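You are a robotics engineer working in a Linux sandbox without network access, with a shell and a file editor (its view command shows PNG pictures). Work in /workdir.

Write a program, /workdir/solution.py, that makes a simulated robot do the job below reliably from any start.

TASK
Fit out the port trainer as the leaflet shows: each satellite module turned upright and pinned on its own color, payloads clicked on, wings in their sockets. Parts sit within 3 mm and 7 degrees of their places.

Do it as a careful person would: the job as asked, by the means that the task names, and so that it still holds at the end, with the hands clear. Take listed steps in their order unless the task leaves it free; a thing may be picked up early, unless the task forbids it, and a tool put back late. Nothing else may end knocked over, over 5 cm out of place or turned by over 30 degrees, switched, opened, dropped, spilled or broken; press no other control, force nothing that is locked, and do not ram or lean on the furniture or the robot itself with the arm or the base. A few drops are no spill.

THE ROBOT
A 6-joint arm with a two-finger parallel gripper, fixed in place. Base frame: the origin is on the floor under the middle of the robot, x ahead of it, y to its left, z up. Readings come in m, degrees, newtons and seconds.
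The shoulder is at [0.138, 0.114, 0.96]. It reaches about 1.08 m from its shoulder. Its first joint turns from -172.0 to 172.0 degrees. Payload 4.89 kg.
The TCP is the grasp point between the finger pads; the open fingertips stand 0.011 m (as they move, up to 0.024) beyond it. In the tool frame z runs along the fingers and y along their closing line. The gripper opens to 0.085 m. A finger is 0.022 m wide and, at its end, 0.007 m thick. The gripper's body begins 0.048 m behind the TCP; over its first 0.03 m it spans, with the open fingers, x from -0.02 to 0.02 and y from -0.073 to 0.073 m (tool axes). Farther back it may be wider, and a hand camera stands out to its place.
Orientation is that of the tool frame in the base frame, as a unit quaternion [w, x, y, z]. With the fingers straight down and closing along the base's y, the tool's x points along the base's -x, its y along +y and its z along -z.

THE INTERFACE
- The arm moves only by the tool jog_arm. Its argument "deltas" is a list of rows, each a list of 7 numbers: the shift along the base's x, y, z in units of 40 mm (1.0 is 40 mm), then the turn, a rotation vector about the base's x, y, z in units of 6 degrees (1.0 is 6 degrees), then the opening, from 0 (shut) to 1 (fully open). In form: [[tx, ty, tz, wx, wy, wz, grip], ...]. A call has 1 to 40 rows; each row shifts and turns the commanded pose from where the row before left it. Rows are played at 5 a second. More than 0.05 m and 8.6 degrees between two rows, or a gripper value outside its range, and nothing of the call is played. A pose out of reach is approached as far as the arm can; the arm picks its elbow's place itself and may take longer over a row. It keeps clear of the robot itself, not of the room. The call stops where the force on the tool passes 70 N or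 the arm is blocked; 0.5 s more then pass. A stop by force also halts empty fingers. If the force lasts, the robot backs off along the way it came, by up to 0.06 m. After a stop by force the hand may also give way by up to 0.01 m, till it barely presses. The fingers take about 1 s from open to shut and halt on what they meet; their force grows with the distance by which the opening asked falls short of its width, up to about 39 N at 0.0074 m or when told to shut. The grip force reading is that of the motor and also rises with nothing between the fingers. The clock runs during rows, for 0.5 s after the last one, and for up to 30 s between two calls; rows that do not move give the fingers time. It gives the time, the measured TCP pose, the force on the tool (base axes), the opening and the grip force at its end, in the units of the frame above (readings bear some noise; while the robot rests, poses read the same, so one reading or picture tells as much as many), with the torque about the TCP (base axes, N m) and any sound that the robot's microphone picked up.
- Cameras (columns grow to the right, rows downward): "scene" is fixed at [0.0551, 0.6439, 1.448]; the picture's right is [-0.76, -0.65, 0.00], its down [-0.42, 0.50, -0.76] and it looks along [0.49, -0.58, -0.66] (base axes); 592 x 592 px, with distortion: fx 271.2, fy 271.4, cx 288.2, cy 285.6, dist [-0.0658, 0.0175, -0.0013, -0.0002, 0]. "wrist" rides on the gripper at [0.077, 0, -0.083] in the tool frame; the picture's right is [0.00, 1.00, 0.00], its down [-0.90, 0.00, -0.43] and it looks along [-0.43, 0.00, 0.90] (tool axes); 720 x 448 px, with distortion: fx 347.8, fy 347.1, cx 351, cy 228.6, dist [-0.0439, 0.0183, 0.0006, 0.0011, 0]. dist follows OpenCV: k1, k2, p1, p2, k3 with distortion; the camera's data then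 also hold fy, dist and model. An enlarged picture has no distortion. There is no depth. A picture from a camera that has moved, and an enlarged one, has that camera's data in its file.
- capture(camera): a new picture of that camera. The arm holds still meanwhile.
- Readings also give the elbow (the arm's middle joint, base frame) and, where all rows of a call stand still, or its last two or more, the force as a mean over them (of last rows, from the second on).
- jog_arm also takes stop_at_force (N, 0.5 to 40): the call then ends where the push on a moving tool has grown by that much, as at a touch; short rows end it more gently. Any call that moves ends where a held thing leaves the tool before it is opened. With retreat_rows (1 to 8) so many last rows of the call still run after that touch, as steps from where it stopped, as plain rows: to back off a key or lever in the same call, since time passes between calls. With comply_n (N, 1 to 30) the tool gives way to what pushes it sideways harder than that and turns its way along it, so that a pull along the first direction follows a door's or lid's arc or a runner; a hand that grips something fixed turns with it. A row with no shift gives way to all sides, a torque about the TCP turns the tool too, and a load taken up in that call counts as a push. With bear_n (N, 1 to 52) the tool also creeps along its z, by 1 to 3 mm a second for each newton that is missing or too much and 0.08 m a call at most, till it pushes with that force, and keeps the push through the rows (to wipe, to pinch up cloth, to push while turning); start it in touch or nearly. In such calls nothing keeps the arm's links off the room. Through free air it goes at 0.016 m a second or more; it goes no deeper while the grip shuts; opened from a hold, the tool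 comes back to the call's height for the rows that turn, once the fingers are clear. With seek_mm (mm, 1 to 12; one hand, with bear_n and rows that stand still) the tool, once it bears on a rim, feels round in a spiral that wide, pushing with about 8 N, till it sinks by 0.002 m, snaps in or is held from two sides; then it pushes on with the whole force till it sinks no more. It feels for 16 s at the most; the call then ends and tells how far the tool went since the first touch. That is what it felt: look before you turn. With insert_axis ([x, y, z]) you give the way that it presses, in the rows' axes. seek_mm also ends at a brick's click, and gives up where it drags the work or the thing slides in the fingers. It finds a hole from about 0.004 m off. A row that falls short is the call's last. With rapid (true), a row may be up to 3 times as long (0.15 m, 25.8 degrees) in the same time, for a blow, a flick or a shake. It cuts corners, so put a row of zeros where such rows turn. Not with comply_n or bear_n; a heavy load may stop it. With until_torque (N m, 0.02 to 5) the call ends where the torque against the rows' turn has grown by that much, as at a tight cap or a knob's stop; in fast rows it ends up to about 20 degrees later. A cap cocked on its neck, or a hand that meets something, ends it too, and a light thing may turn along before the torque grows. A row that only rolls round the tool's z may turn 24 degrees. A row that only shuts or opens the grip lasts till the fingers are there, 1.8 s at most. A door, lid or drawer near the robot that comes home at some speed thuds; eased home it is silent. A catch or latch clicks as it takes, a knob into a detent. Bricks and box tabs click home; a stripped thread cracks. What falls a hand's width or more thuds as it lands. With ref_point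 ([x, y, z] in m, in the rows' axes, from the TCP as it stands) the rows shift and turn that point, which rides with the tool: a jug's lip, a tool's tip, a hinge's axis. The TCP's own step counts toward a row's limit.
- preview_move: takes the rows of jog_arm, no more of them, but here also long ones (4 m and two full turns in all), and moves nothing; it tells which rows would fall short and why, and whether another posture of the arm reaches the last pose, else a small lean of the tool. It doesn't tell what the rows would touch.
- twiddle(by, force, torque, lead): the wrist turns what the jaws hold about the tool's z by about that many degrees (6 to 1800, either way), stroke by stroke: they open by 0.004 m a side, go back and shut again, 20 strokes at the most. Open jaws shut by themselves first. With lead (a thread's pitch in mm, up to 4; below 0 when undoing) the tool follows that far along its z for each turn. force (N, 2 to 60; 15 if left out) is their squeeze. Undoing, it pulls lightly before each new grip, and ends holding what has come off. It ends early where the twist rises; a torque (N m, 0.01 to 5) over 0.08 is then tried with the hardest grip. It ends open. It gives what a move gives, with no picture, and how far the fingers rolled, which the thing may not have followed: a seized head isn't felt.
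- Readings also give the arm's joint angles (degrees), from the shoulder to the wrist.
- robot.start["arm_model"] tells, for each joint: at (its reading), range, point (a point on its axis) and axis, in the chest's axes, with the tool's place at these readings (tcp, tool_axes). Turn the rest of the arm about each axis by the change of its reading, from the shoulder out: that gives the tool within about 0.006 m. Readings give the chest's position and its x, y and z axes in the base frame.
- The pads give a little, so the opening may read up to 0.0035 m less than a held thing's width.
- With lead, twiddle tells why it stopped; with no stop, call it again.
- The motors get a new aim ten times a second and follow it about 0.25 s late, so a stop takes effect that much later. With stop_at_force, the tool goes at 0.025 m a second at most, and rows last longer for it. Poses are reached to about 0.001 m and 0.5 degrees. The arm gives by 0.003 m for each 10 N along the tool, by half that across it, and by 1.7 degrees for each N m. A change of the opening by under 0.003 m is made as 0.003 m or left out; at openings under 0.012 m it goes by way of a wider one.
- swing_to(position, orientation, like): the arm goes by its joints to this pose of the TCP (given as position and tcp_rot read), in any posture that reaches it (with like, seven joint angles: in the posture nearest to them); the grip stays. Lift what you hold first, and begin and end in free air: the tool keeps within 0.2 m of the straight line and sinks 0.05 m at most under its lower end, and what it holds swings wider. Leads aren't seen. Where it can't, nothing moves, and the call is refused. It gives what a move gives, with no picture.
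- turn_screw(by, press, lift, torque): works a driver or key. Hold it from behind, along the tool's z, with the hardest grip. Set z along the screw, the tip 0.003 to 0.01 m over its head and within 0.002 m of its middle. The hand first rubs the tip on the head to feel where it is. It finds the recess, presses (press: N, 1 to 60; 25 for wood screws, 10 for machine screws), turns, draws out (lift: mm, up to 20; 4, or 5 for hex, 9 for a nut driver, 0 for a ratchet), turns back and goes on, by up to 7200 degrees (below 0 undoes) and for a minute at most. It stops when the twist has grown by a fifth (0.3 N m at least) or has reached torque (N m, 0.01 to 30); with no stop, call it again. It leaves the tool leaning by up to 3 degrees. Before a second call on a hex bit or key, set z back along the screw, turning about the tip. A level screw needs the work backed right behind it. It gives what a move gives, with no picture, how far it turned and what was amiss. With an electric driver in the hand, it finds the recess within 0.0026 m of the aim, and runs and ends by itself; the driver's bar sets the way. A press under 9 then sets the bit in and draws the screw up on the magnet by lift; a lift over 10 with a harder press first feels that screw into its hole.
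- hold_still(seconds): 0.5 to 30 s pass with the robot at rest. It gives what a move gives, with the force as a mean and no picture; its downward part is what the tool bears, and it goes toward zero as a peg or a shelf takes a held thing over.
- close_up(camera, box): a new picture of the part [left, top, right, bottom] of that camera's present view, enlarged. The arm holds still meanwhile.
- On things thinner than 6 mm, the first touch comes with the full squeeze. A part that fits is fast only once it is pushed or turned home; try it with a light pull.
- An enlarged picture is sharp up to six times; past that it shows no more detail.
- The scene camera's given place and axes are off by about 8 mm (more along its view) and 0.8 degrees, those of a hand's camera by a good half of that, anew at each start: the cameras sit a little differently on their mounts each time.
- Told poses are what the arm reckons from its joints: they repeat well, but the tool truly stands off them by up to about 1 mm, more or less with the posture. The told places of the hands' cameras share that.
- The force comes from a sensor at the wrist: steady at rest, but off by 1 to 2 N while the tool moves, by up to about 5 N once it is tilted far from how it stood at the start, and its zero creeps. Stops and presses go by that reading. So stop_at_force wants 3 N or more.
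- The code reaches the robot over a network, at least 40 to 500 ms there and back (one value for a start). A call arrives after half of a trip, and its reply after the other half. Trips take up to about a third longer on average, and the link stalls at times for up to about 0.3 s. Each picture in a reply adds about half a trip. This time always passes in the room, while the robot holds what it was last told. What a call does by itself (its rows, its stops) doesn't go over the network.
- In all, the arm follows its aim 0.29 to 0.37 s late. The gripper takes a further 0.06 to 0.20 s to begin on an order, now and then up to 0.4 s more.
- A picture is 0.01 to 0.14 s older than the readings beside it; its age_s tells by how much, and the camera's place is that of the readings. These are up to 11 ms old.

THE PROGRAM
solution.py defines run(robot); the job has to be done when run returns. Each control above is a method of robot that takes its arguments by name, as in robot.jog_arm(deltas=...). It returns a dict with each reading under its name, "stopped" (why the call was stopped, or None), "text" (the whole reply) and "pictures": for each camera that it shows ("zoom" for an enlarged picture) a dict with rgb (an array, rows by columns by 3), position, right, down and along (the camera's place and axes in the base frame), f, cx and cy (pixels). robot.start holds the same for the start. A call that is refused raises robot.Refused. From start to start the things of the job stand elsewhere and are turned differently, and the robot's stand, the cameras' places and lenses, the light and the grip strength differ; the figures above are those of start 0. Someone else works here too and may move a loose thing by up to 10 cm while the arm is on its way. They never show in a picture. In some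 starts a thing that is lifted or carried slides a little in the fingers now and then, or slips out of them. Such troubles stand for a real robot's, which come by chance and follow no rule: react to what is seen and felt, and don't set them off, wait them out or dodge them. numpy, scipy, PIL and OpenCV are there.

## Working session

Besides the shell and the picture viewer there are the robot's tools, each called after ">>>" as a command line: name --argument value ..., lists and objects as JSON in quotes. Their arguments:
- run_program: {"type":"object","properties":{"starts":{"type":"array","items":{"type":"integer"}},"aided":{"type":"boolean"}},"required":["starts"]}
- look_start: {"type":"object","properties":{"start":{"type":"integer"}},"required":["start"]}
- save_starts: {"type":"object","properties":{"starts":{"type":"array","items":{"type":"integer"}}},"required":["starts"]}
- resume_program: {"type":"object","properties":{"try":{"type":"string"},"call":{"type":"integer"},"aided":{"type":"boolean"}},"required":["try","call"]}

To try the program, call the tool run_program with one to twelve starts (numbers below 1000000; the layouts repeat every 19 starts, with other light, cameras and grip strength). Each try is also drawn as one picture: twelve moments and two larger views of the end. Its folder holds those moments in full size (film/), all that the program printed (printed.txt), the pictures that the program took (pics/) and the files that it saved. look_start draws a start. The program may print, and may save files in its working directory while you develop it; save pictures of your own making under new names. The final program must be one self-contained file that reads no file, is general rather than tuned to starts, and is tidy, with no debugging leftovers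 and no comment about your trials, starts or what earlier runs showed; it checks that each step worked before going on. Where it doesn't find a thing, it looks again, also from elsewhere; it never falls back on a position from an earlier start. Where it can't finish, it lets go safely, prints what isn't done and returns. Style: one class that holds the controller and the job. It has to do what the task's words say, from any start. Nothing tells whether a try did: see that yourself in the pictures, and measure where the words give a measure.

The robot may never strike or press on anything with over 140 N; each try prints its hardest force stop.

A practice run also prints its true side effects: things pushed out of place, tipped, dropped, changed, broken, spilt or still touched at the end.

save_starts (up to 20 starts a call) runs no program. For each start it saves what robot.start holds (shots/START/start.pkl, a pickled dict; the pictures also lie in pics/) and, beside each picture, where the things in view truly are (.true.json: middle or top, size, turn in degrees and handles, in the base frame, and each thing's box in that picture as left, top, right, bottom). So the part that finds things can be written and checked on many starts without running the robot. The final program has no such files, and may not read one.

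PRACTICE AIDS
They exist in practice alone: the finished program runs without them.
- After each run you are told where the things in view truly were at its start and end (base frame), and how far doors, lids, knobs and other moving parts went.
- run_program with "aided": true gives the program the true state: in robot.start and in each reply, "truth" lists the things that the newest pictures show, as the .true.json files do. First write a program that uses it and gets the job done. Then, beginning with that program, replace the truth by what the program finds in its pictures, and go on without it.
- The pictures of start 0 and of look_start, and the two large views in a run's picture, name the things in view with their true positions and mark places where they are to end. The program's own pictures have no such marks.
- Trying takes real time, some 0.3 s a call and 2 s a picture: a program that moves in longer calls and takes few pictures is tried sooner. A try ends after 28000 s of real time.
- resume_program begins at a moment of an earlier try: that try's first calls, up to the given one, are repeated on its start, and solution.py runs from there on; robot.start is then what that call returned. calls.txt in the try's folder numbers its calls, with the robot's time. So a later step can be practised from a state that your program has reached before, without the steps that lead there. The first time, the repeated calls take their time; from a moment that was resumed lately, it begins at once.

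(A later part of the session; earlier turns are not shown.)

>>> run_program --starts '[101,104,105,107,108,109,110,111,1001,2002,30003,400004]' --aided false

```text
start 101: the program ran to its end; ended at 840 s after 334 calls; force stops 0; side effects: none; picture: runs/020_start101/film.png
truly, at the start (base frame, m): blue satellite module middle [0.496, 0.039, 0.757], turned -104.0 degrees; lock pin middle [0.51, -0.616, 0.761], turned -90.0 degrees; purple satellite module middle [0.681, -0.149, 0.757], turned 103.0 degrees; lock pin middle [0.51, -0.652, 0.761], turned -90.0 degrees; gold satellite module middle [0.533, -0.11, 0.757], turned -148.0 degrees; lock pin middle [0.51, -0.688, 0.761], turned -90.0 degrees; green satellite module middle [0.633, 0.065, 0.757], turned 116.0 degrees; lock pin middle [0.51, -0.724, 0.761], turned -90.0 degrees; solar wing middle [0.7, -0.618, 0.81], turned -90.0 degrees; solar wing middle [0.7, -0.702, 0.81], turned -90.0 degrees; dish antenna middle [0.856, -0.646, 0.762], turned -40.0 degrees; model thruster middle [0.754, -0.497, 0.761], turned -115.0 degrees; model telescope middle [0.529, -0.423, 0.768], turned 139.0 degrees; leaflet middle [0.909, -0.307, 0.873], turned -90.0 degrees
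truly, at the end (base frame, m): blue satellite module middle [0.645, -0.262, 0.834], turned 0.0 degrees; lock pin middle [0.645, -0.447, 0.805], turned 0.0 degrees; purple satellite module middle [0.569, -0.307, 0.834], turned 60.0 degrees; lock pin middle [0.645, -0.253, 0.805], turned -180.0 degrees; gold satellite module middle [0.569, -0.394, 0.834], turned 120.0 degrees; lock pin middle [0.561, -0.398, 0.805], turned -60.0 degrees; green satellite module middle [0.645, -0.438, 0.834], turned 0.0 degrees; lock pin middle [0.561, -0.302, 0.805], turned -120.0 degrees; solar wing middle [0.719, -0.308, 0.861], turned -60.0 degrees; solar wing middle [0.719, -0.392, 0.861], turned -120.0 degrees; dish antenna middle [0.644, -0.262, 0.885], turned -47.0 degrees; model thruster middle [0.569, -0.394, 0.884], turned -117.0 degrees; model telescope middle [0.645, -0.438, 0.891], turned 60.0 degrees; leaflet middle [0.915, -0.308, 0.873], turned -91.0 degrees
All parts are fitted.

start 104: the program ran to its end; ended at 793 s after 331 calls; force stops 0; side effects: none; picture: runs/020_start104/film.png
truly, at the start (base frame, m): blue satellite module middle [0.506, 0.442, 0.757], turned -54.0 degrees; lock pin middle [0.51, -0.216, 0.761], turned -90.0 degrees; purple satellite module middle [0.703, 0.3, 0.757], turned 53.0 degrees; lock pin middle [0.51, -0.252, 0.761], turned -90.0 degrees; gold satellite module middle [0.581, 0.289, 0.757], turned -89.0 degrees; lock pin middle [0.51, -0.288, 0.761], turned -90.0 degrees; green satellite module middle [0.696, 0.417, 0.757], turned 109.0 degrees; lock pin middle [0.51, -0.324, 0.761], turned -90.0 degrees; solar wing middle [0.7, -0.218, 0.81], turned -90.0 degrees; solar wing middle [0.7, -0.302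, 0.81], turned -90.0 degrees; dish antenna middle [0.616, -0.392, 0.762], turned 163.0 degrees; model thruster middle [0.72, -0.13, 0.761], turned 3.0 degrees; model telescope middle [0.641, -0.145, 0.768], turned -32.0 degrees
truly, at the end (base frame, m): blue satellite module middle [0.645, 0.138, 0.834], turned 180.0 degrees; lock pin middle [0.645, -0.047, 0.805], turned 0.0 degrees; purple satellite module middle [0.569, 0.094, 0.834], turned 60.0 degrees; lock pin middle [0.645, 0.147, 0.805], turned 180.0 degrees; gold satellite module middle [0.569, 0.007, 0.834], turned 120.0 degrees; lock pin middle [0.561, 0.002, 0.805], turned -60.0 degrees; green satellite module middle [0.645, -0.038, 0.834], turned -180.0 degrees; lock pin middle [0.561, 0.099, 0.805], turned -120.0 degrees; solar wing middle [0.719, 0.092, 0.861], turned -60.0 degrees; solar wing middle [0.718, 0.008, 0.861], turned -120.0 degrees; dish antenna middle [0.645, 0.138, 0.885], turned -145.0 degrees; model thruster middle [0.569, 0.007, 0.884], turned -25.0 degrees; model telescope middle [0.645, -0.038, 0.891], turned -34.0 degrees
All parts are fitted.

start 105: the program ran to its end; ended at 1054 s after 414 calls; force stops 0; side effects: none; picture: runs/020_start105/film.png
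truly, at the start (base frame, m): blue satellite module middle [0.624, 0.471, 0.757], turned -59.0 degrees; lock pin middle [0.61, -0.216, 0.761], turned -90.0 degrees; purple satellite module middle [0.685, 0.224, 0.757], turned 96.0 degrees; lock pin middle [0.61, -0.252, 0.761], turned -90.0 degrees; gold satellite module middle [0.621, 0.36, 0.757], turned -100.0 degrees; lock pin middle [0.61, -0.288, 0.761], turned -90.0 degrees; green satellite module middle [0.859, 0.312, 0.757], turned 108.0 degrees; lock pin middle [0.61, -0.324, 0.761], turned -90.0 degrees; solar wing middle [0.8, -0.218, 0.81], turned -90.0 degrees; solar wing middle [0.8, -0.302, 0.81], turned -90.0 degrees; dish antenna middle [0.596, -0.063, 0.762], turned 131.0 degrees; model thruster middle [0.689, -0.289, 0.761], turned -29.0 degrees; model telescope middle [0.698, -0.144, 0.768], turned 153.0 degrees
truly, at the end (base frame, m): blue satellite module middle [0.745, 0.138, 0.834], turned -180.0 degrees; lock pin middle [0.745, -0.047, 0.805], turned -2.0 degrees; purple satellite module middle [0.669, 0.094, 0.834], turned 60.0 degrees; lock pin middle [0.745, 0.147, 0.805], turned 180.0 degrees; gold satellite module middle [0.669, 0.006, 0.834], turned 120.0 degrees; lock pin middle [0.661, 0.002, 0.805], turned -61.0 degrees; green satellite module middle [0.745, -0.038, 0.834], turned 0.0 degrees; lock pin middle [0.661, 0.098, 0.805], turned -120.0 degrees; solar wing middle [0.819, 0.092, 0.861], turned -60.0 degrees; solar wing middle [0.819, 0.007, 0.861], turned -120.0 degrees; dish antenna middle [0.745, 0.138, 0.885], turned 131.0 degrees; model thruster middle [0.669, 0.006, 0.884], turned -4.0 degrees; model telescope middle [0.745, -0.038, 0.891], turned 169.0 degrees
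Setback: the green module slipped out of the fingers.
Setback: the purple module slipped out of the fingers.
All parts are fitted.

start 107: the program ran to its end; ended at 793 s after 332 calls; force stops 0; side effects: none; picture: runs/020_start107/film.png
truly, at the start (base frame, m): blue satellite module middle [0.645, 0.479, 0.757], turned -73.0 degrees; lock pin middle [0.66, -0.166, 0.761], turned -90.0 degrees; purple satellite module middle [0.892, 0.319, 0.757], turned 82.0 degrees; lock pin middle [0.66, -0.202, 0.761], turned -90.0 degrees; gold satellite module middle [0.698, 0.368, 0.757], turned -101.0 degrees; lock pin middle [0.66, -0.238, 0.761], turned -90.0 degrees; green satellite module middle [0.84, 0.476, 0.757], turned 83.0 degrees; lock pin middle [0.66, -0.274, 0.761], turned -90.0 degrees; solar wing middle [0.85, -0.168, 0.81], turned -90.0 degrees; solar wing middle [0.85, -0.252, 0.81], turned -90.0 degrees; dish antenna middle [0.67, -0.08, 0.762], turned -44.0 degrees; model thruster middle [1.047, -0.106, 0.761], turned -12.0 degrees; model telescope middle [0.847, -0.322, 0.768], turned 119.0 degrees
truly, at the end (base frame, m): blue satellite module middle [0.795, 0.188, 0.834], turned 180.0 degrees; lock pin middle [0.795, 0.003, 0.805], turned 0.0 degrees; purple satellite module middle [0.719, 0.144, 0.834], turned 60.0 degrees; lock pin middle [0.795, 0.197, 0.805], turned -180.0 degrees; gold satellite module middle [0.718, 0.056, 0.834], turned 120.0 degrees; lock pin middle [0.711, 0.051, 0.805], turned -60.0 degrees; green satellite module middle [0.795, 0.012, 0.834], turned 0.0 degrees; lock pin middle [0.711, 0.149, 0.805], turned -120.0 degrees; solar wing middle [0.869, 0.142, 0.861], turned -60.0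 degrees; solar wing middle [0.869, 0.058, 0.861], turned -120.0 degrees; dish antenna middle [0.795, 0.188, 0.885], turned -23.0 degrees; model thruster middle [0.718, 0.056, 0.884], turned -30.0 degrees; model telescope middle [0.795, 0.012, 0.891], turned 174.0 degrees
truly, parts that move: second window handle turns from 0 (shut) to 90 (open) degrees: 0 at the start, 0 to 0 on the way, 0 at the end
All parts are fitted.

start 108: the program ran to its end; ended at 828 s after 338 calls; force stops 0; side effects: none; picture: runs/020_start108/film.png
truly, at the start (base frame, m): blue satellite module middle [0.631, 0.588, 0.757], turned -75.0 degrees; lock pin middle [0.61, -0.066, 0.761], turned -90.0 degrees; purple satellite module middle [0.828, 0.489, 0.757], turned 75.0 degrees; lock pin middle [0.61, -0.102, 0.761], turned -90.0 degrees; gold satellite module middle [0.692, 0.413, 0.757], turned -140.0 degrees; lock pin middle [0.61, -0.138, 0.761], turned -90.0 degrees; green satellite module middle [0.849, 0.615, 0.757], turned 123.0 degrees; lock pin middle [0.61, -0.174, 0.761], turned -90.0 degrees; solar wing middle [0.8, -0.068, 0.81], turned -90.0 degrees; solar wing middle [0.8, -0.152, 0.81], turned -90.0 degrees; dish antenna middle [0.727, -0.208, 0.762], turned -127.0 degrees; model thruster middle [0.644, 0.095, 0.761], turned 146.0 degrees; model telescope middle [0.873, -0.063, 0.768], turned -169.0 degrees
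truly, at the end (base frame, m): blue satellite module middle [0.745, 0.288, 0.834], turned 0.0 degrees; lock pin middle [0.745, 0.103, 0.805], turned 0.0 degrees; purple satellite module middle [0.669, 0.244, 0.834], turned 60.0 degrees; lock pin middle [0.745, 0.297, 0.805], turned -180.0 degrees; gold satellite module middle [0.669, 0.156, 0.834], turned 120.0 degrees; lock pin middle [0.661, 0.151, 0.805], turned -60.0 degrees; green satellite module middle [0.745, 0.112, 0.834], turned 0.0 degrees; lock pin middle [0.661, 0.248, 0.805], turned -120.0 degrees; solar wing middle [0.819, 0.242, 0.861], turned -60.0 degrees; solar wing middle [0.818, 0.158, 0.861], turned -120.0 degrees; dish antenna middle [0.745, 0.288, 0.885], turned -87.0 degrees; model thruster middle [0.669, 0.156, 0.884], turned 107.0 degrees; model telescope middle [0.745, 0.112, 0.891], turned -127.0 degrees
truly, parts that move: second window handle turns from 0 (shut) to 90 (open) degrees: 0 at the start, 0 to 0 on the way, 0 at the end
All parts are fitted.

start 109: the program ran to its end; ended at 956 s after 383 calls; force stops 0; side effects: none; picture: runs/020_start109/film.png
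truly, at the start (base frame, m): blue satellite module middle [0.695, 0.419, 0.757], turned -61.0 degrees; lock pin middle [0.71, -0.216, 0.761], turned -90.0 degrees; purple satellite module middle [0.91, 0.307, 0.757], turned 89.0 degrees; lock pin middle [0.71, -0.252, 0.761], turned -90.0 degrees; gold satellite module middle [0.736, 0.266, 0.757], turned -146.0 degrees; lock pin middle [0.71, -0.288, 0.761], turned -90.0 degrees; green satellite module middle [0.899, 0.465, 0.757], turned 136.0 degrees; lock pin middle [0.71, -0.324, 0.761], turned -90.0 degrees; solar wing middle [0.9, -0.218, 0.81], turned -90.0 degrees; solar wing middle [0.9, -0.302, 0.81], turned -90.0 degrees; dish antenna middle [1.078, -0.292, 0.762], turned 111.0 degrees; model thruster middle [1.018, -0.153, 0.761], turned -39.0 degrees; model telescope middle [0.64, -0.281, 0.768], turned 127.0 degrees
truly, at the end (base frame, m): blue satellite module middle [0.845, 0.138, 0.834], turned -180.0 degrees; lock pin middle [0.845, -0.047, 0.805], turned 0.0 degrees; purple satellite module middle [0.769, 0.094, 0.834], turned 60.0 degrees; lock pin middle [0.845, 0.147, 0.805], turned 180.0 degrees; gold satellite module middle [0.768, 0.006, 0.834], turned 120.0 degrees; lock pin middle [0.761, 0.001, 0.805], turned -60.0 degrees; green satellite module middle [0.845, -0.038, 0.834], turned 0.0 degrees; lock pin middle [0.761, 0.098, 0.805], turned -120.0 degrees; solar wing middle [0.918, 0.093, 0.861], turned -60.0 degrees; solar wing middle [0.919, 0.008, 0.861], turned -120.0 degrees; dish antenna middle [0.845, 0.138, 0.885], turned 109.0 degrees; model thruster middle [0.768, 0.006, 0.884], turned -45.0 degrees; model telescope middle [0.845, -0.038, 0.891], turned 155.0 degrees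; leaflet middle [1.109, 0.13, 0.873], turned -78.0 degrees
truly, parts that move: second window handle turns from 0 (shut) to 90 (open) degrees: 0 at the start, 0 to 0 on the way, 0 at the end
All parts are fitted.

start 110: the program ran to its end; ended at 842 s after 343 calls; force stops 0; side effects: none; picture: runs/020_start110/film.png
truly, at the start (base frame, m): blue satellite module middle [0.594, 0.631, 0.757], turned -66.0 degrees; lock pin middle [0.61, -0.016, 0.761], turned -90.0 degrees; purple satellite module middle [0.792, 0.458, 0.757], turned 60.0 degrees; lock pin middle [0.61, -0.052, 0.761], turned -90.0 degrees; gold satellite module middle [0.648, 0.405, 0.757], turned -87.0 degrees; lock pin middle [0.61, -0.088, 0.761], turned -90.0 degrees; green satellite module middle [0.703, 0.564, 0.757], turned 129.0 degrees; lock pin middle [0.61, -0.124, 0.761], turned -90.0 degrees; solar wing middle [0.8, -0.018, 0.81], turned -90.0 degrees; solar wing middle [0.8, -0.102, 0.81], turned -90.0 degrees; dish antenna middle [0.756, 0.068, 0.762], turned -5.0 degrees; model thruster middle [0.638, -0.261, 0.761], turned -57.0 degrees; model telescope middle [0.718, -0.065, 0.768], turned 84.0 degrees
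truly, at the end (base frame, m): blue satellite module middle [0.745, 0.338, 0.834], turned -180.0 degrees; lock pin middle [0.745, 0.153, 0.805], turned 0.0 degrees; purple satellite module middle [0.669, 0.294, 0.834], turned 60.0 degrees; lock pin middle [0.745, 0.347, 0.805], turned 179.0 degrees; gold satellite module middle [0.669, 0.206, 0.834], turned 120.0 degrees; lock pin middle [0.661, 0.201, 0.805], turned -60.0 degrees; green satellite module middle [0.745, 0.162, 0.834], turned -180.0 degrees; lock pin middle [0.661, 0.299, 0.805], turned -120.0 degrees; solar wing middle [0.818, 0.292, 0.861], turned -60.0 degrees; solar wing middle [0.819, 0.208, 0.861], turned -120.0 degrees; dish antenna middle [0.745, 0.338, 0.885], turned -19.0 degrees; model thruster middle [0.669, 0.206, 0.884], turned -11.0 degrees; model telescope middle [0.745, 0.162, 0.891], turned 99.0 degrees; leaflet middle [1.002, 0.198, 0.873], turned -104.0 degrees
truly, parts that move: second window handle turns from 0 (shut) to 90 (open) degrees: 0 at the start, 0 to 0 on the way, 0 at the end
All parts are fitted.

start 111: the program ran to its end; ended at 812 s after 332 calls; force stops 0; side effects: none; picture: runs/020_start111/film.png
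truly, at the start (base frame, m): blue satellite module middle [0.574, 0.651, 0.757], turned -80.0 degrees; lock pin middle [0.61, -0.016, 0.761], turned -90.0 degrees; purple satellite module middle [0.782, 0.421, 0.757], turned 93.0 degrees; lock pin middle [0.61, -0.052, 0.761], turned -90.0 degrees; gold satellite module middle [0.609, 0.446, 0.757], turned -99.0 degrees; lock pin middle [0.61, -0.088, 0.761], turned -90.0 degrees; green satellite module middle [0.839, 0.613, 0.757], turned 86.0 degrees; lock pin middle [0.61, -0.124, 0.761], turned -90.0 degrees; solar wing middle [0.8, -0.018, 0.81], turned -90.0 degrees; solar wing middle [0.8, -0.102, 0.81], turned -90.0 degrees; dish antenna middle [0.697, -0.22, 0.762], turned -26.0 degrees; model thruster middle [0.9, 0.176, 0.761], turned 131.0 degrees; model telescope middle [0.828, -0.163, 0.768], turned -156.0 degrees; second window handle middle [0.456, -0.479, 1.027], turned to 0.0 degrees (shut 0.0, open 90.0)
truly, at the end (base frame, m): blue satellite module middle [0.745, 0.338, 0.834], turned 180.0 degrees; lock pin middle [0.745, 0.153, 0.805], turned 0.0 degrees; purple satellite module middle [0.669, 0.294, 0.834], turned 60.0 degrees; lock pin middle [0.745, 0.347, 0.805], turned -180.0 degrees; gold satellite module middle [0.669, 0.206, 0.834], turned 120.0 degrees; lock pin middle [0.661, 0.201, 0.805], turned -60.0 degrees; green satellite module middle [0.745, 0.162, 0.834], turned -180.0 degrees; lock pin middle [0.661, 0.299, 0.805], turned -120.0 degrees; solar wing middle [0.818, 0.293, 0.861], turned -60.0 degrees; solar wing middle [0.819, 0.208, 0.861], turned -119.0 degrees; dish antenna middle [0.745, 0.338, 0.885], turned 24.0 degrees; model thruster middle [0.669, 0.206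, 0.884], turned 141.0 degrees; model telescope middle [0.745, 0.162, 0.891], turned -135.0 degrees
truly, parts that move: second window handle turns from 0 (shut) to 90 (open) degrees: 0 at the start, 0 to 0 on the way, 0 at the end
All parts are fitted.

start 1001: the program ran to its end; ended at 857 s after 322 calls; force stops 0; side effects: none; picture: runs/020_start1001/film.png
truly, at the start (base frame, m): blue satellite module middle [0.631, 0.588, 0.757], turned -75.0 degrees; lock pin middle [0.61, -0.066, 0.761], turned -90.0 degrees; purple satellite module middle [0.828, 0.489, 0.757], turned 75.0 degrees; lock pin middle [0.61, -0.102, 0.761], turned -90.0 degrees; gold satellite module middle [0.692, 0.413, 0.757], turned -140.0 degrees; lock pin middle [0.61, -0.138, 0.761], turned -90.0 degrees; green satellite module middle [0.849, 0.615, 0.757], turned 123.0 degrees; lock pin middle [0.61, -0.174, 0.761], turned -90.0 degrees; solar wing middle [0.8, -0.068, 0.81], turned -90.0 degrees; solar wing middle [0.8, -0.152, 0.81], turned -90.0 degrees; dish antenna middle [0.727, -0.208, 0.762], turned -127.0 degrees; model thruster middle [0.644, 0.095, 0.761], turned 146.0 degrees; model telescope middle [0.873, -0.063, 0.768], turned -169.0 degrees; second window handle middle [0.456, -0.529, 1.027], turned to 0.0 degrees (shut 0.0, open 90.0)
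truly, at the end (base frame, m): blue satellite module middle [0.745, 0.288, 0.834], turned 0.0 degrees; lock pin middle [0.745, 0.103, 0.805], turned 0.0 degrees; purple satellite module middle [0.669, 0.244, 0.834], turned 60.0 degrees; lock pin middle [0.745, 0.297, 0.805], turned -180.0 degrees; gold satellite module middle [0.669, 0.156, 0.834], turned 120.0 degrees; lock pin middle [0.661, 0.152, 0.805], turned -60.0 degrees; green satellite module middle [0.745, 0.112, 0.834], turned 0.0 degrees; lock pin middle [0.661, 0.248, 0.805], turned -120.0 degrees; solar wing middle [0.818, 0.243, 0.861], turned -60.0 degrees; solar wing middle [0.819, 0.158, 0.861], turned -120.0 degrees; dish antenna middle [0.745, 0.288, 0.885], turned -84.0 degrees; model thruster middle [0.669, 0.156, 0.884], turned 105.0 degrees; model telescope middle [0.745, 0.112, 0.891], turned -123.0 degrees
truly, parts that move: second window handle turns from 0 (shut) to 90 (open) degrees: 0 at the start, 0 to 0 on the way, 0 at the end
All parts are fitted.

start 2002: the program ran to its end; ended at 925 s after 361 calls; force stops 0; side effects: none; picture: runs/020_start2002/film.png
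truly, at the start (base frame, m): blue satellite module middle [0.649, 0.553, 0.757], turned -84.0 degrees; lock pin middle [0.66, -0.116, 0.761], turned -90.0 degrees; purple satellite module middle [0.908, 0.414, 0.757], turned 86.0 degrees; lock pin middle [0.66, -0.152, 0.761], turned -90.0 degrees; gold satellite module middle [0.721, 0.46, 0.757], turned -95.0 degrees; lock pin middle [0.66, -0.188, 0.761], turned -90.0 degrees; green satellite module middle [0.876, 0.577, 0.757], turned 112.0 degrees; lock pin middle [0.66, -0.224, 0.761], turned -90.0 degrees; solar wing middle [0.85, -0.118, 0.81], turned -90.0 degrees; solar wing middle [0.85, -0.202, 0.81], turned -90.0 degrees; dish antenna middle [0.839, -0.286, 0.762], turned 103.0 degrees; model thruster middle [0.996, -0.127, 0.761], turned -89.0 degrees; model telescope middle [0.584, -0.215, 0.768], turned 59.0 degrees
truly, at the end (base frame, m): blue satellite module middle [0.795, 0.238, 0.834], turned 0.0 degrees; lock pin middle [0.795, 0.053, 0.805], turned 0.0 degrees; purple satellite module middle [0.719, 0.194, 0.834], turned 60.0 degrees; lock pin middle [0.794, 0.247, 0.805], turned -180.0 degrees; gold satellite module middle [0.719, 0.106, 0.834], turned 120.0 degrees; lock pin middle [0.711, 0.101, 0.805], turned -60.0 degrees; green satellite module middle [0.795, 0.062, 0.834], turned 0.0 degrees; lock pin middle [0.711, 0.198, 0.805], turned -120.0 degrees; solar wing middle [0.868, 0.193, 0.861], turned -60.0 degrees; solar wing middle [0.869, 0.108, 0.861], turned -120.0 degrees; dish antenna middle [0.795, 0.238, 0.885], turned 167.0 degrees; model thruster middle [0.719, 0.106, 0.884], turned -66.0 degrees; model telescope middle [0.795, 0.062, 0.891], turned 84.0 degrees
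truly, parts that move: second window handle turns from 0 (shut) to 90 (open) degrees: 0 at the start, 0 to 0 on the way, 0 at the end
All parts are fitted.

start 30003: the program ran to its end; ended at 859 s after 311 calls; force stops 0; side effects: none; picture: runs/020_start30003/film.png
truly, at the start (base frame, m): blue satellite module middle [0.606, 0.409, 0.757], turned -86.0 degrees; lock pin middle [0.61, -0.216, 0.761], turned -90.0 degrees; purple satellite module middle [0.723, 0.273, 0.757], turned 74.0 degrees; lock pin middle [0.61, -0.252, 0.761], turned -90.0 degrees; gold satellite module middle [0.578, 0.255, 0.757], turned -119.0 degrees; lock pin middle [0.61, -0.288, 0.761], turned -90.0 degrees; green satellite module middle [0.803, 0.378, 0.757], turned 112.0 degrees; lock pin middle [0.61, -0.324, 0.761], turned -90.0 degrees; solar wing middle [0.8, -0.218, 0.81], turned -90.0 degrees; solar wing middle [0.8, -0.302, 0.81], turned -90.0 degrees; dish antenna middle [0.671, -0.464, 0.762], turned 146.0 degrees; model thruster middle [0.893, -0.094, 0.761], turned -38.0 degrees; model telescope middle [0.837, -0.141, 0.768], turned 94.0 degrees
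truly, at the end (base frame, m): blue satellite module middle [0.745, 0.138, 0.834], turned 0.0 degrees; lock pin middle [0.745, -0.047, 0.805], turned 0.0 degrees; purple satellite module middle [0.669, 0.094, 0.834], turned 60.0 degrees; lock pin middle [0.745, 0.147, 0.805], turned 180.0 degrees; gold satellite module middle [0.669, 0.006, 0.834], turned 120.0 degrees; lock pin middle [0.661, 0.002, 0.805], turned -60.0 degrees; green satellite module middle [0.745, -0.038, 0.834], turned 0.0 degrees; lock pin middle [0.661, 0.098, 0.805], turned -120.0 degrees; solar wing middle [0.818, 0.093, 0.861], turned -60.0 degrees; solar wing middle [0.819, 0.007, 0.861], turned -120.0 degrees; dish antenna middle [0.745, 0.138, 0.885], turned -166.0 degrees; model thruster middle [0.669, 0.006, 0.884], turned -28.0 degrees; model telescope middle [0.745, -0.038, 0.891], turned 87.0 degrees
truly, parts that move: second window handle turns from 0 (shut) to 90 (open) degrees: 0 at the start, 0 to 0 on the way, 0 at the end
All parts are fitted.

start 400004: the program ran to its end; ended at 867 s after 339 calls; force stops 0; side effects: none; picture: runs/020_start400004/film.png
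truly, at the start (base frame, m): blue satellite module middle [0.574, 0.651, 0.757], turned -80.0 degrees; lock pin middle [0.61, -0.016, 0.761], turned -90.0 degrees; purple satellite module middle [0.782, 0.421, 0.757], turned 93.0 degrees; lock pin middle [0.61, -0.052, 0.761], turned -90.0 degrees; gold satellite module middle [0.609, 0.446, 0.757], turned -99.0 degrees; lock pin middle [0.61, -0.088, 0.761], turned -90.0 degrees; green satellite module middle [0.839, 0.613, 0.757], turned 86.0 degrees; lock pin middle [0.61, -0.124, 0.761], turned -90.0 degrees; solar wing middle [0.8, -0.018, 0.81], turned -90.0 degrees; solar wing middle [0.8, -0.102, 0.81], turned -90.0 degrees; dish antenna middle [0.697, -0.22, 0.762], turned -26.0 degrees; model thruster middle [0.9, 0.176, 0.761], turned 131.0 degrees; model telescope middle [0.828, -0.163, 0.768], turned -156.0 degrees
truly, at the end (base frame, m): blue satellite module middle [0.745, 0.338, 0.834], turned 180.0 degrees; lock pin middle [0.745, 0.153, 0.805], turned 0.0 degrees; purple satellite module middle [0.669, 0.294, 0.834], turned 60.0 degrees; lock pin middle [0.745, 0.347, 0.805], turned -180.0 degrees; gold satellite module middle [0.668, 0.206, 0.834], turned 120.0 degrees; lock pin middle [0.661, 0.201, 0.805], turned -60.0 degrees; green satellite module middle [0.745, 0.162, 0.834], turned -180.0 degrees; lock pin middle [0.661, 0.299, 0.805], turned -120.0 degrees; solar wing middle [0.818, 0.292, 0.861], turned -60.0 degrees; solar wing middle [0.818, 0.207, 0.861], turned -120.0 degrees; dish antenna middle [0.745, 0.338, 0.885], turned 24.0 degrees; model thruster middle [0.668, 0.206, 0.884], turned 134.0 degrees; model telescope middle [0.745, 0.162, 0.891], turned -132.0 degrees
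truly, parts that move: second window handle turns from 0 (shut) to 90 (open) degrees: 0 at the start, 0 to 0 on the way, 0 at the end
Setback: the fingers missed the blue module.
All parts are fitted.
```

```bash
cd /workdir && md5sum solution.py && ls runs/020_start105 && sed -n 25,27p runs/020_start105/calls.txt | cut -c1-200; for d in runs/020_*; do echo -n "$(basename $d): snap $(grep -ci snap $d/calls.txt) thud $(grep -ci thud $d/calls.txt) left $(grep -c 'left the tool' $d/calls.txt); "; done
```

```text
372d3eb3245d2c5109bc834ba4d54495  solution.py
calls.txt
film
film.png
pics
printed.txt
solution.py
25 96.5 s jog_arm
26 98.2 s jog_arm
27 99.6 s jog_arm
020_start1001: snap 0 thud 0 left 0; 020_start101: snap 0 thud 0 left 0; 020_start104: snap 0 thud 0 left 0; 020_start105: snap 0 thud 0 left 0; 020_start107: snap 0 thud 0 left 0; 020_start108: snap 0 thud 0 left 0; 020_start109: snap 0 thud 0 left 0; 020_start110: snap 0 thud 0 left 0; 020_start111: snap 0 thud 0 left 0; 020_start2002: snap 0 thud 0 left 0; 020_start30003: snap 0 thud 0 left 0; 020_start400004: snap 0 thud 0 left 0; 
```

View /workdir/runs/020_start105/film.png

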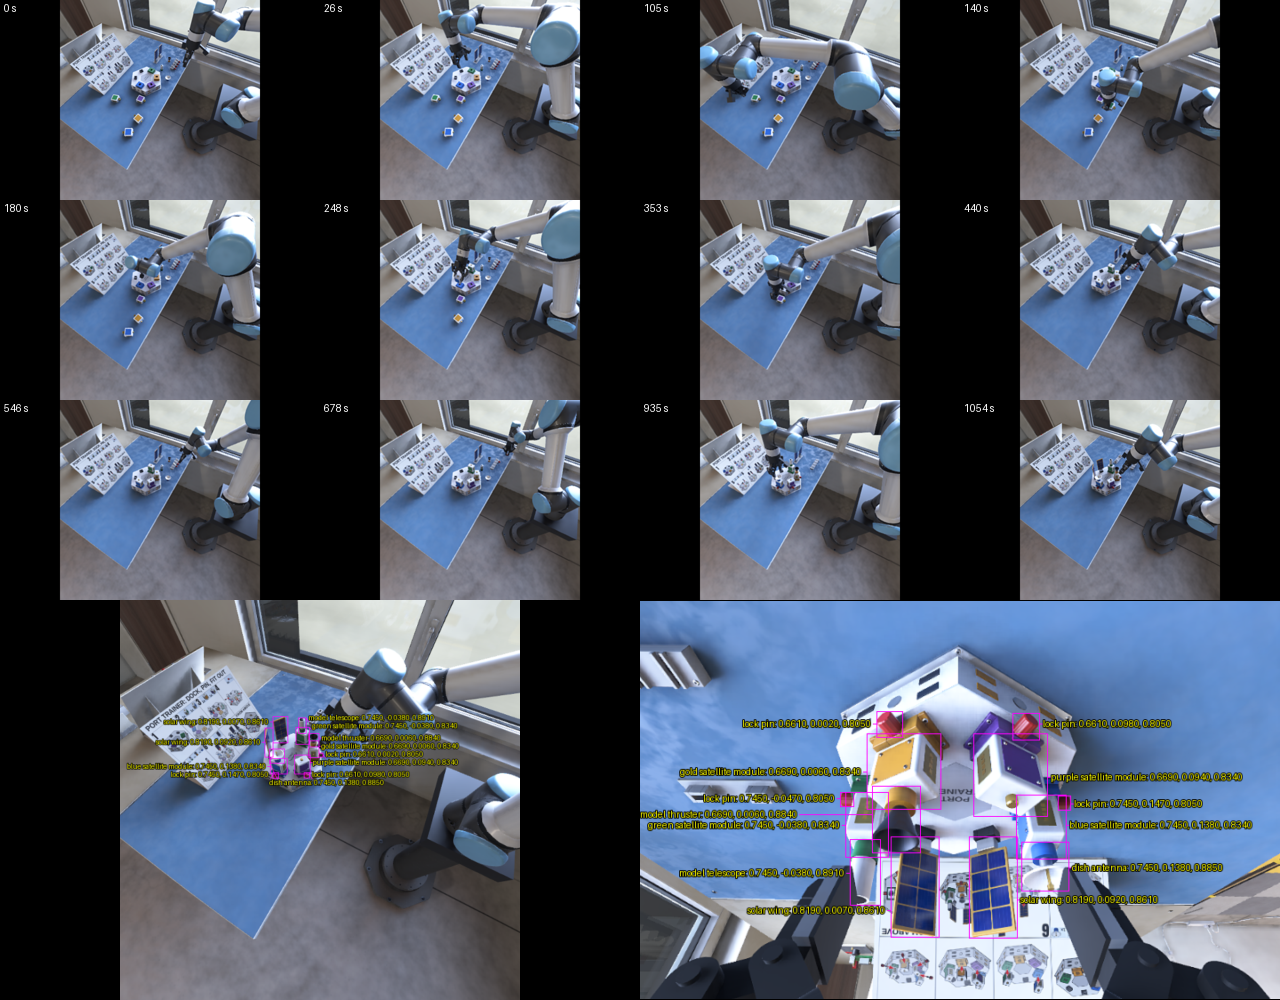

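```bash
cd /workdir && python - <<'E'
import cv2,glob,numpy as np
def sheet(run,sl,out,cols,w):
    F=sorted(glob.glob(f'runs/{run}/pics/*.png'))[sl]; ims=[]
    for f in F:
        im=cv2.resize(cv2.imread(f),(w,w*448//720),interpolation=cv2.INTER_AREA); cv2.putText(im,f.split('/')[-1][:3],(2,12),0,0.4,(0,255,255),1); ims.append(im)
    ims+=[ims[0]*0]*(-len(ims)%cols)
    cv2.imwrite(out,np.vstack([np.hstack(ims[i:i+cols]) for i in range(0,len(ims),cols)])); print(run,len(F))
sheet('020_start105',slice(11,None),'pics/s105.png',12,150)
sheet('020_start109',slice(11,None),'pics/s109.png',12,150)
sheet('020_start400004',slice(11,23),'pics/s4.png',4,360)
E
```

```text
020_start105 81
020_start109 73
020_start400004 12
```

View /workdir/pics/s105.png

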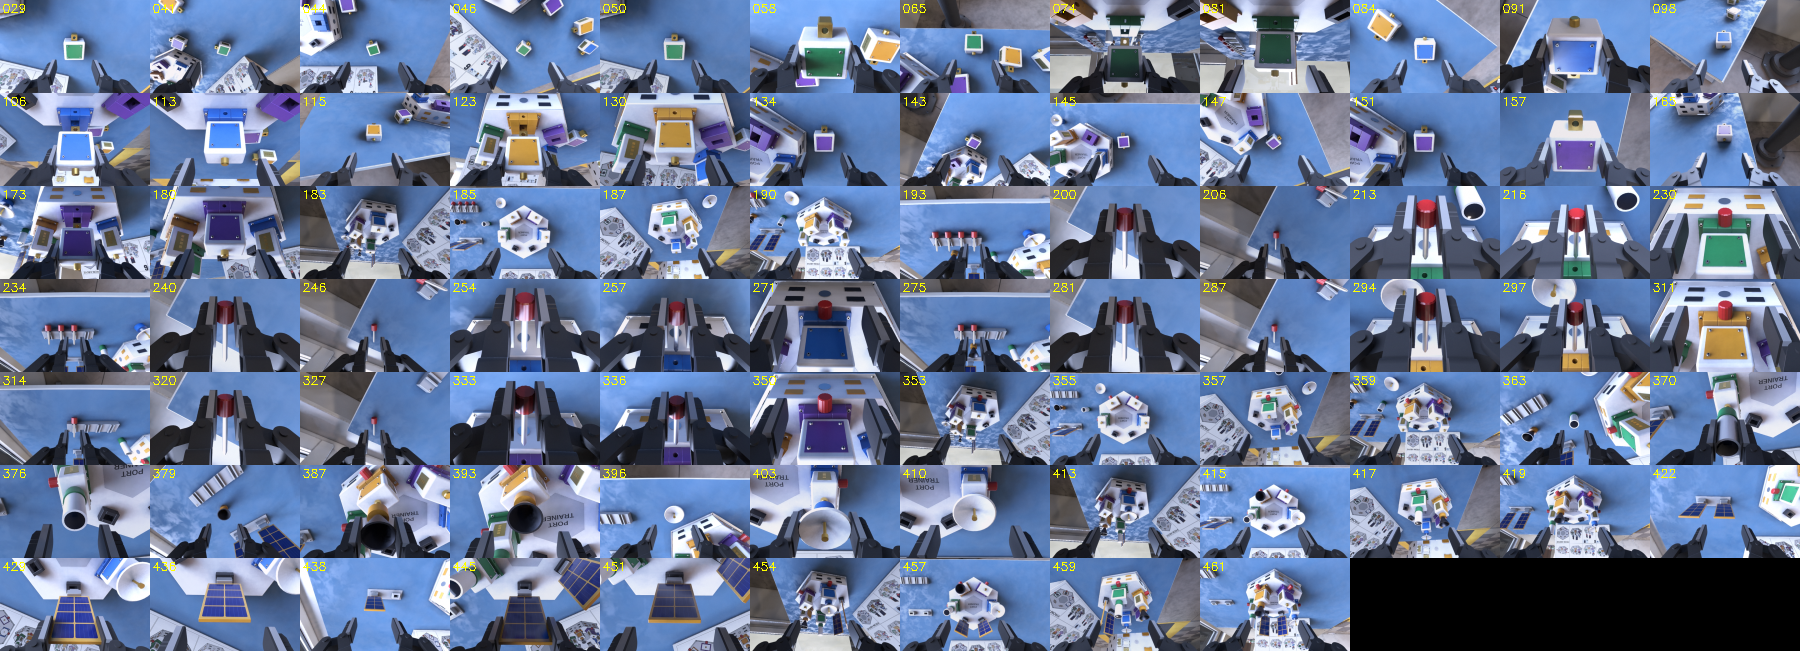

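View /workdir/pics/s109.png

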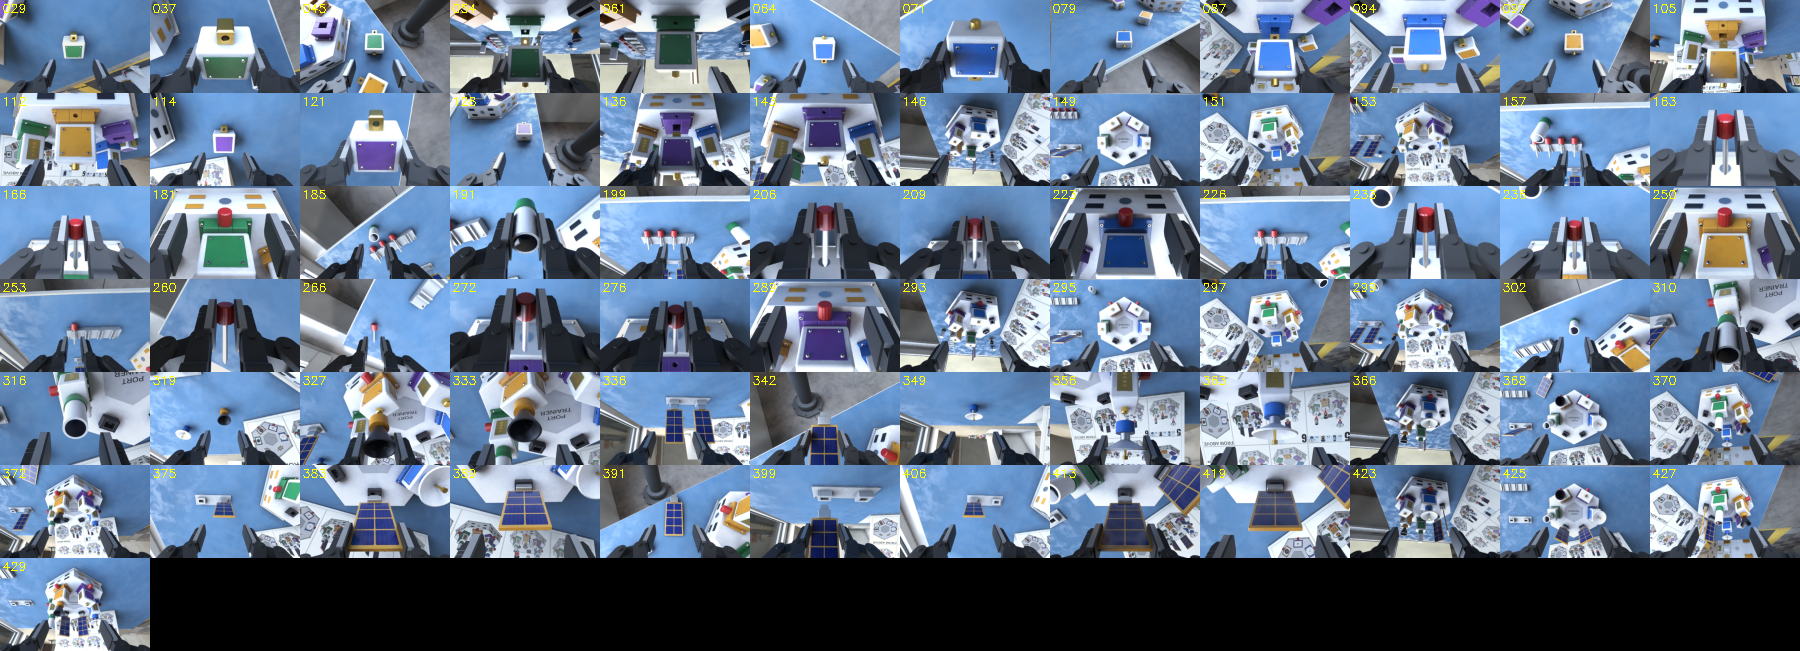

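View /workdir/pics/s4.png

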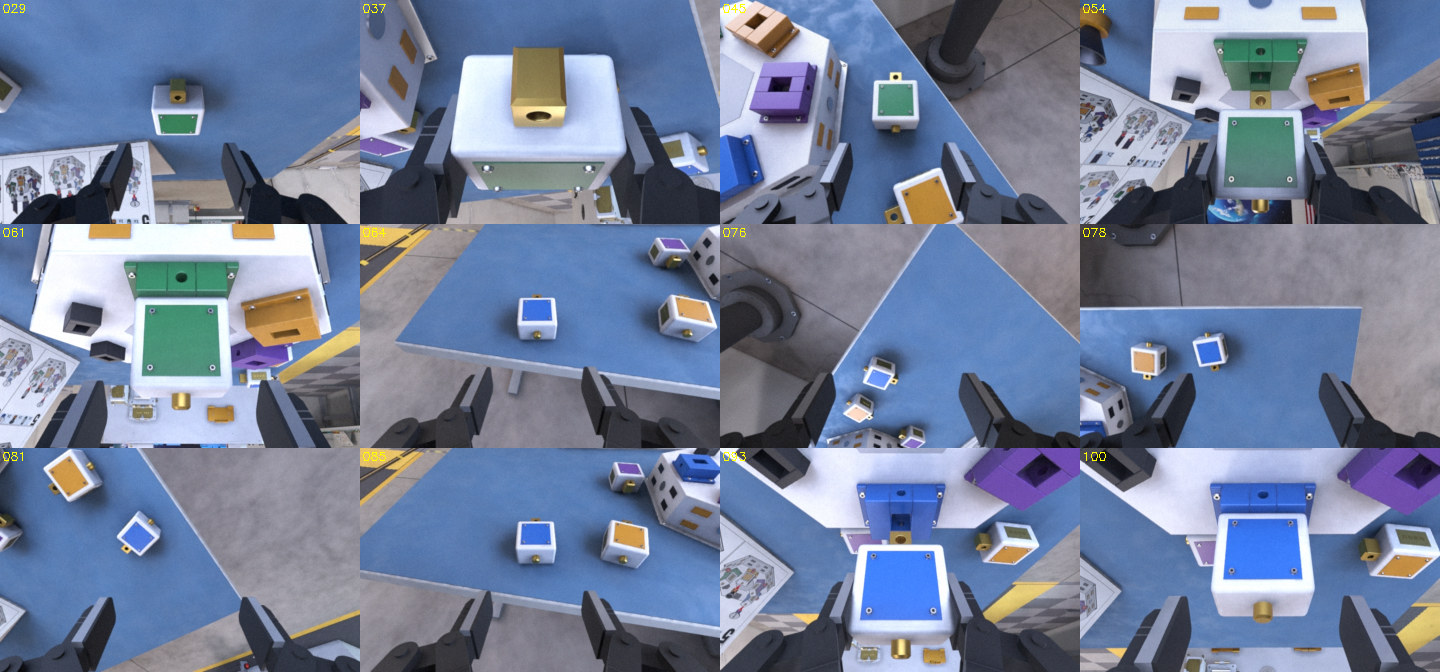

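```bash
cd /workdir && md5sum solution.py bak/final1.py && python3 -c "import ast;ast.parse(open('solution.py').read());print('ok')"
```

```text
372d3eb3245d2c5109bc834ba4d54495  solution.py
372d3eb3245d2c5109bc834ba4d54495  bak/final1.py
ok
```

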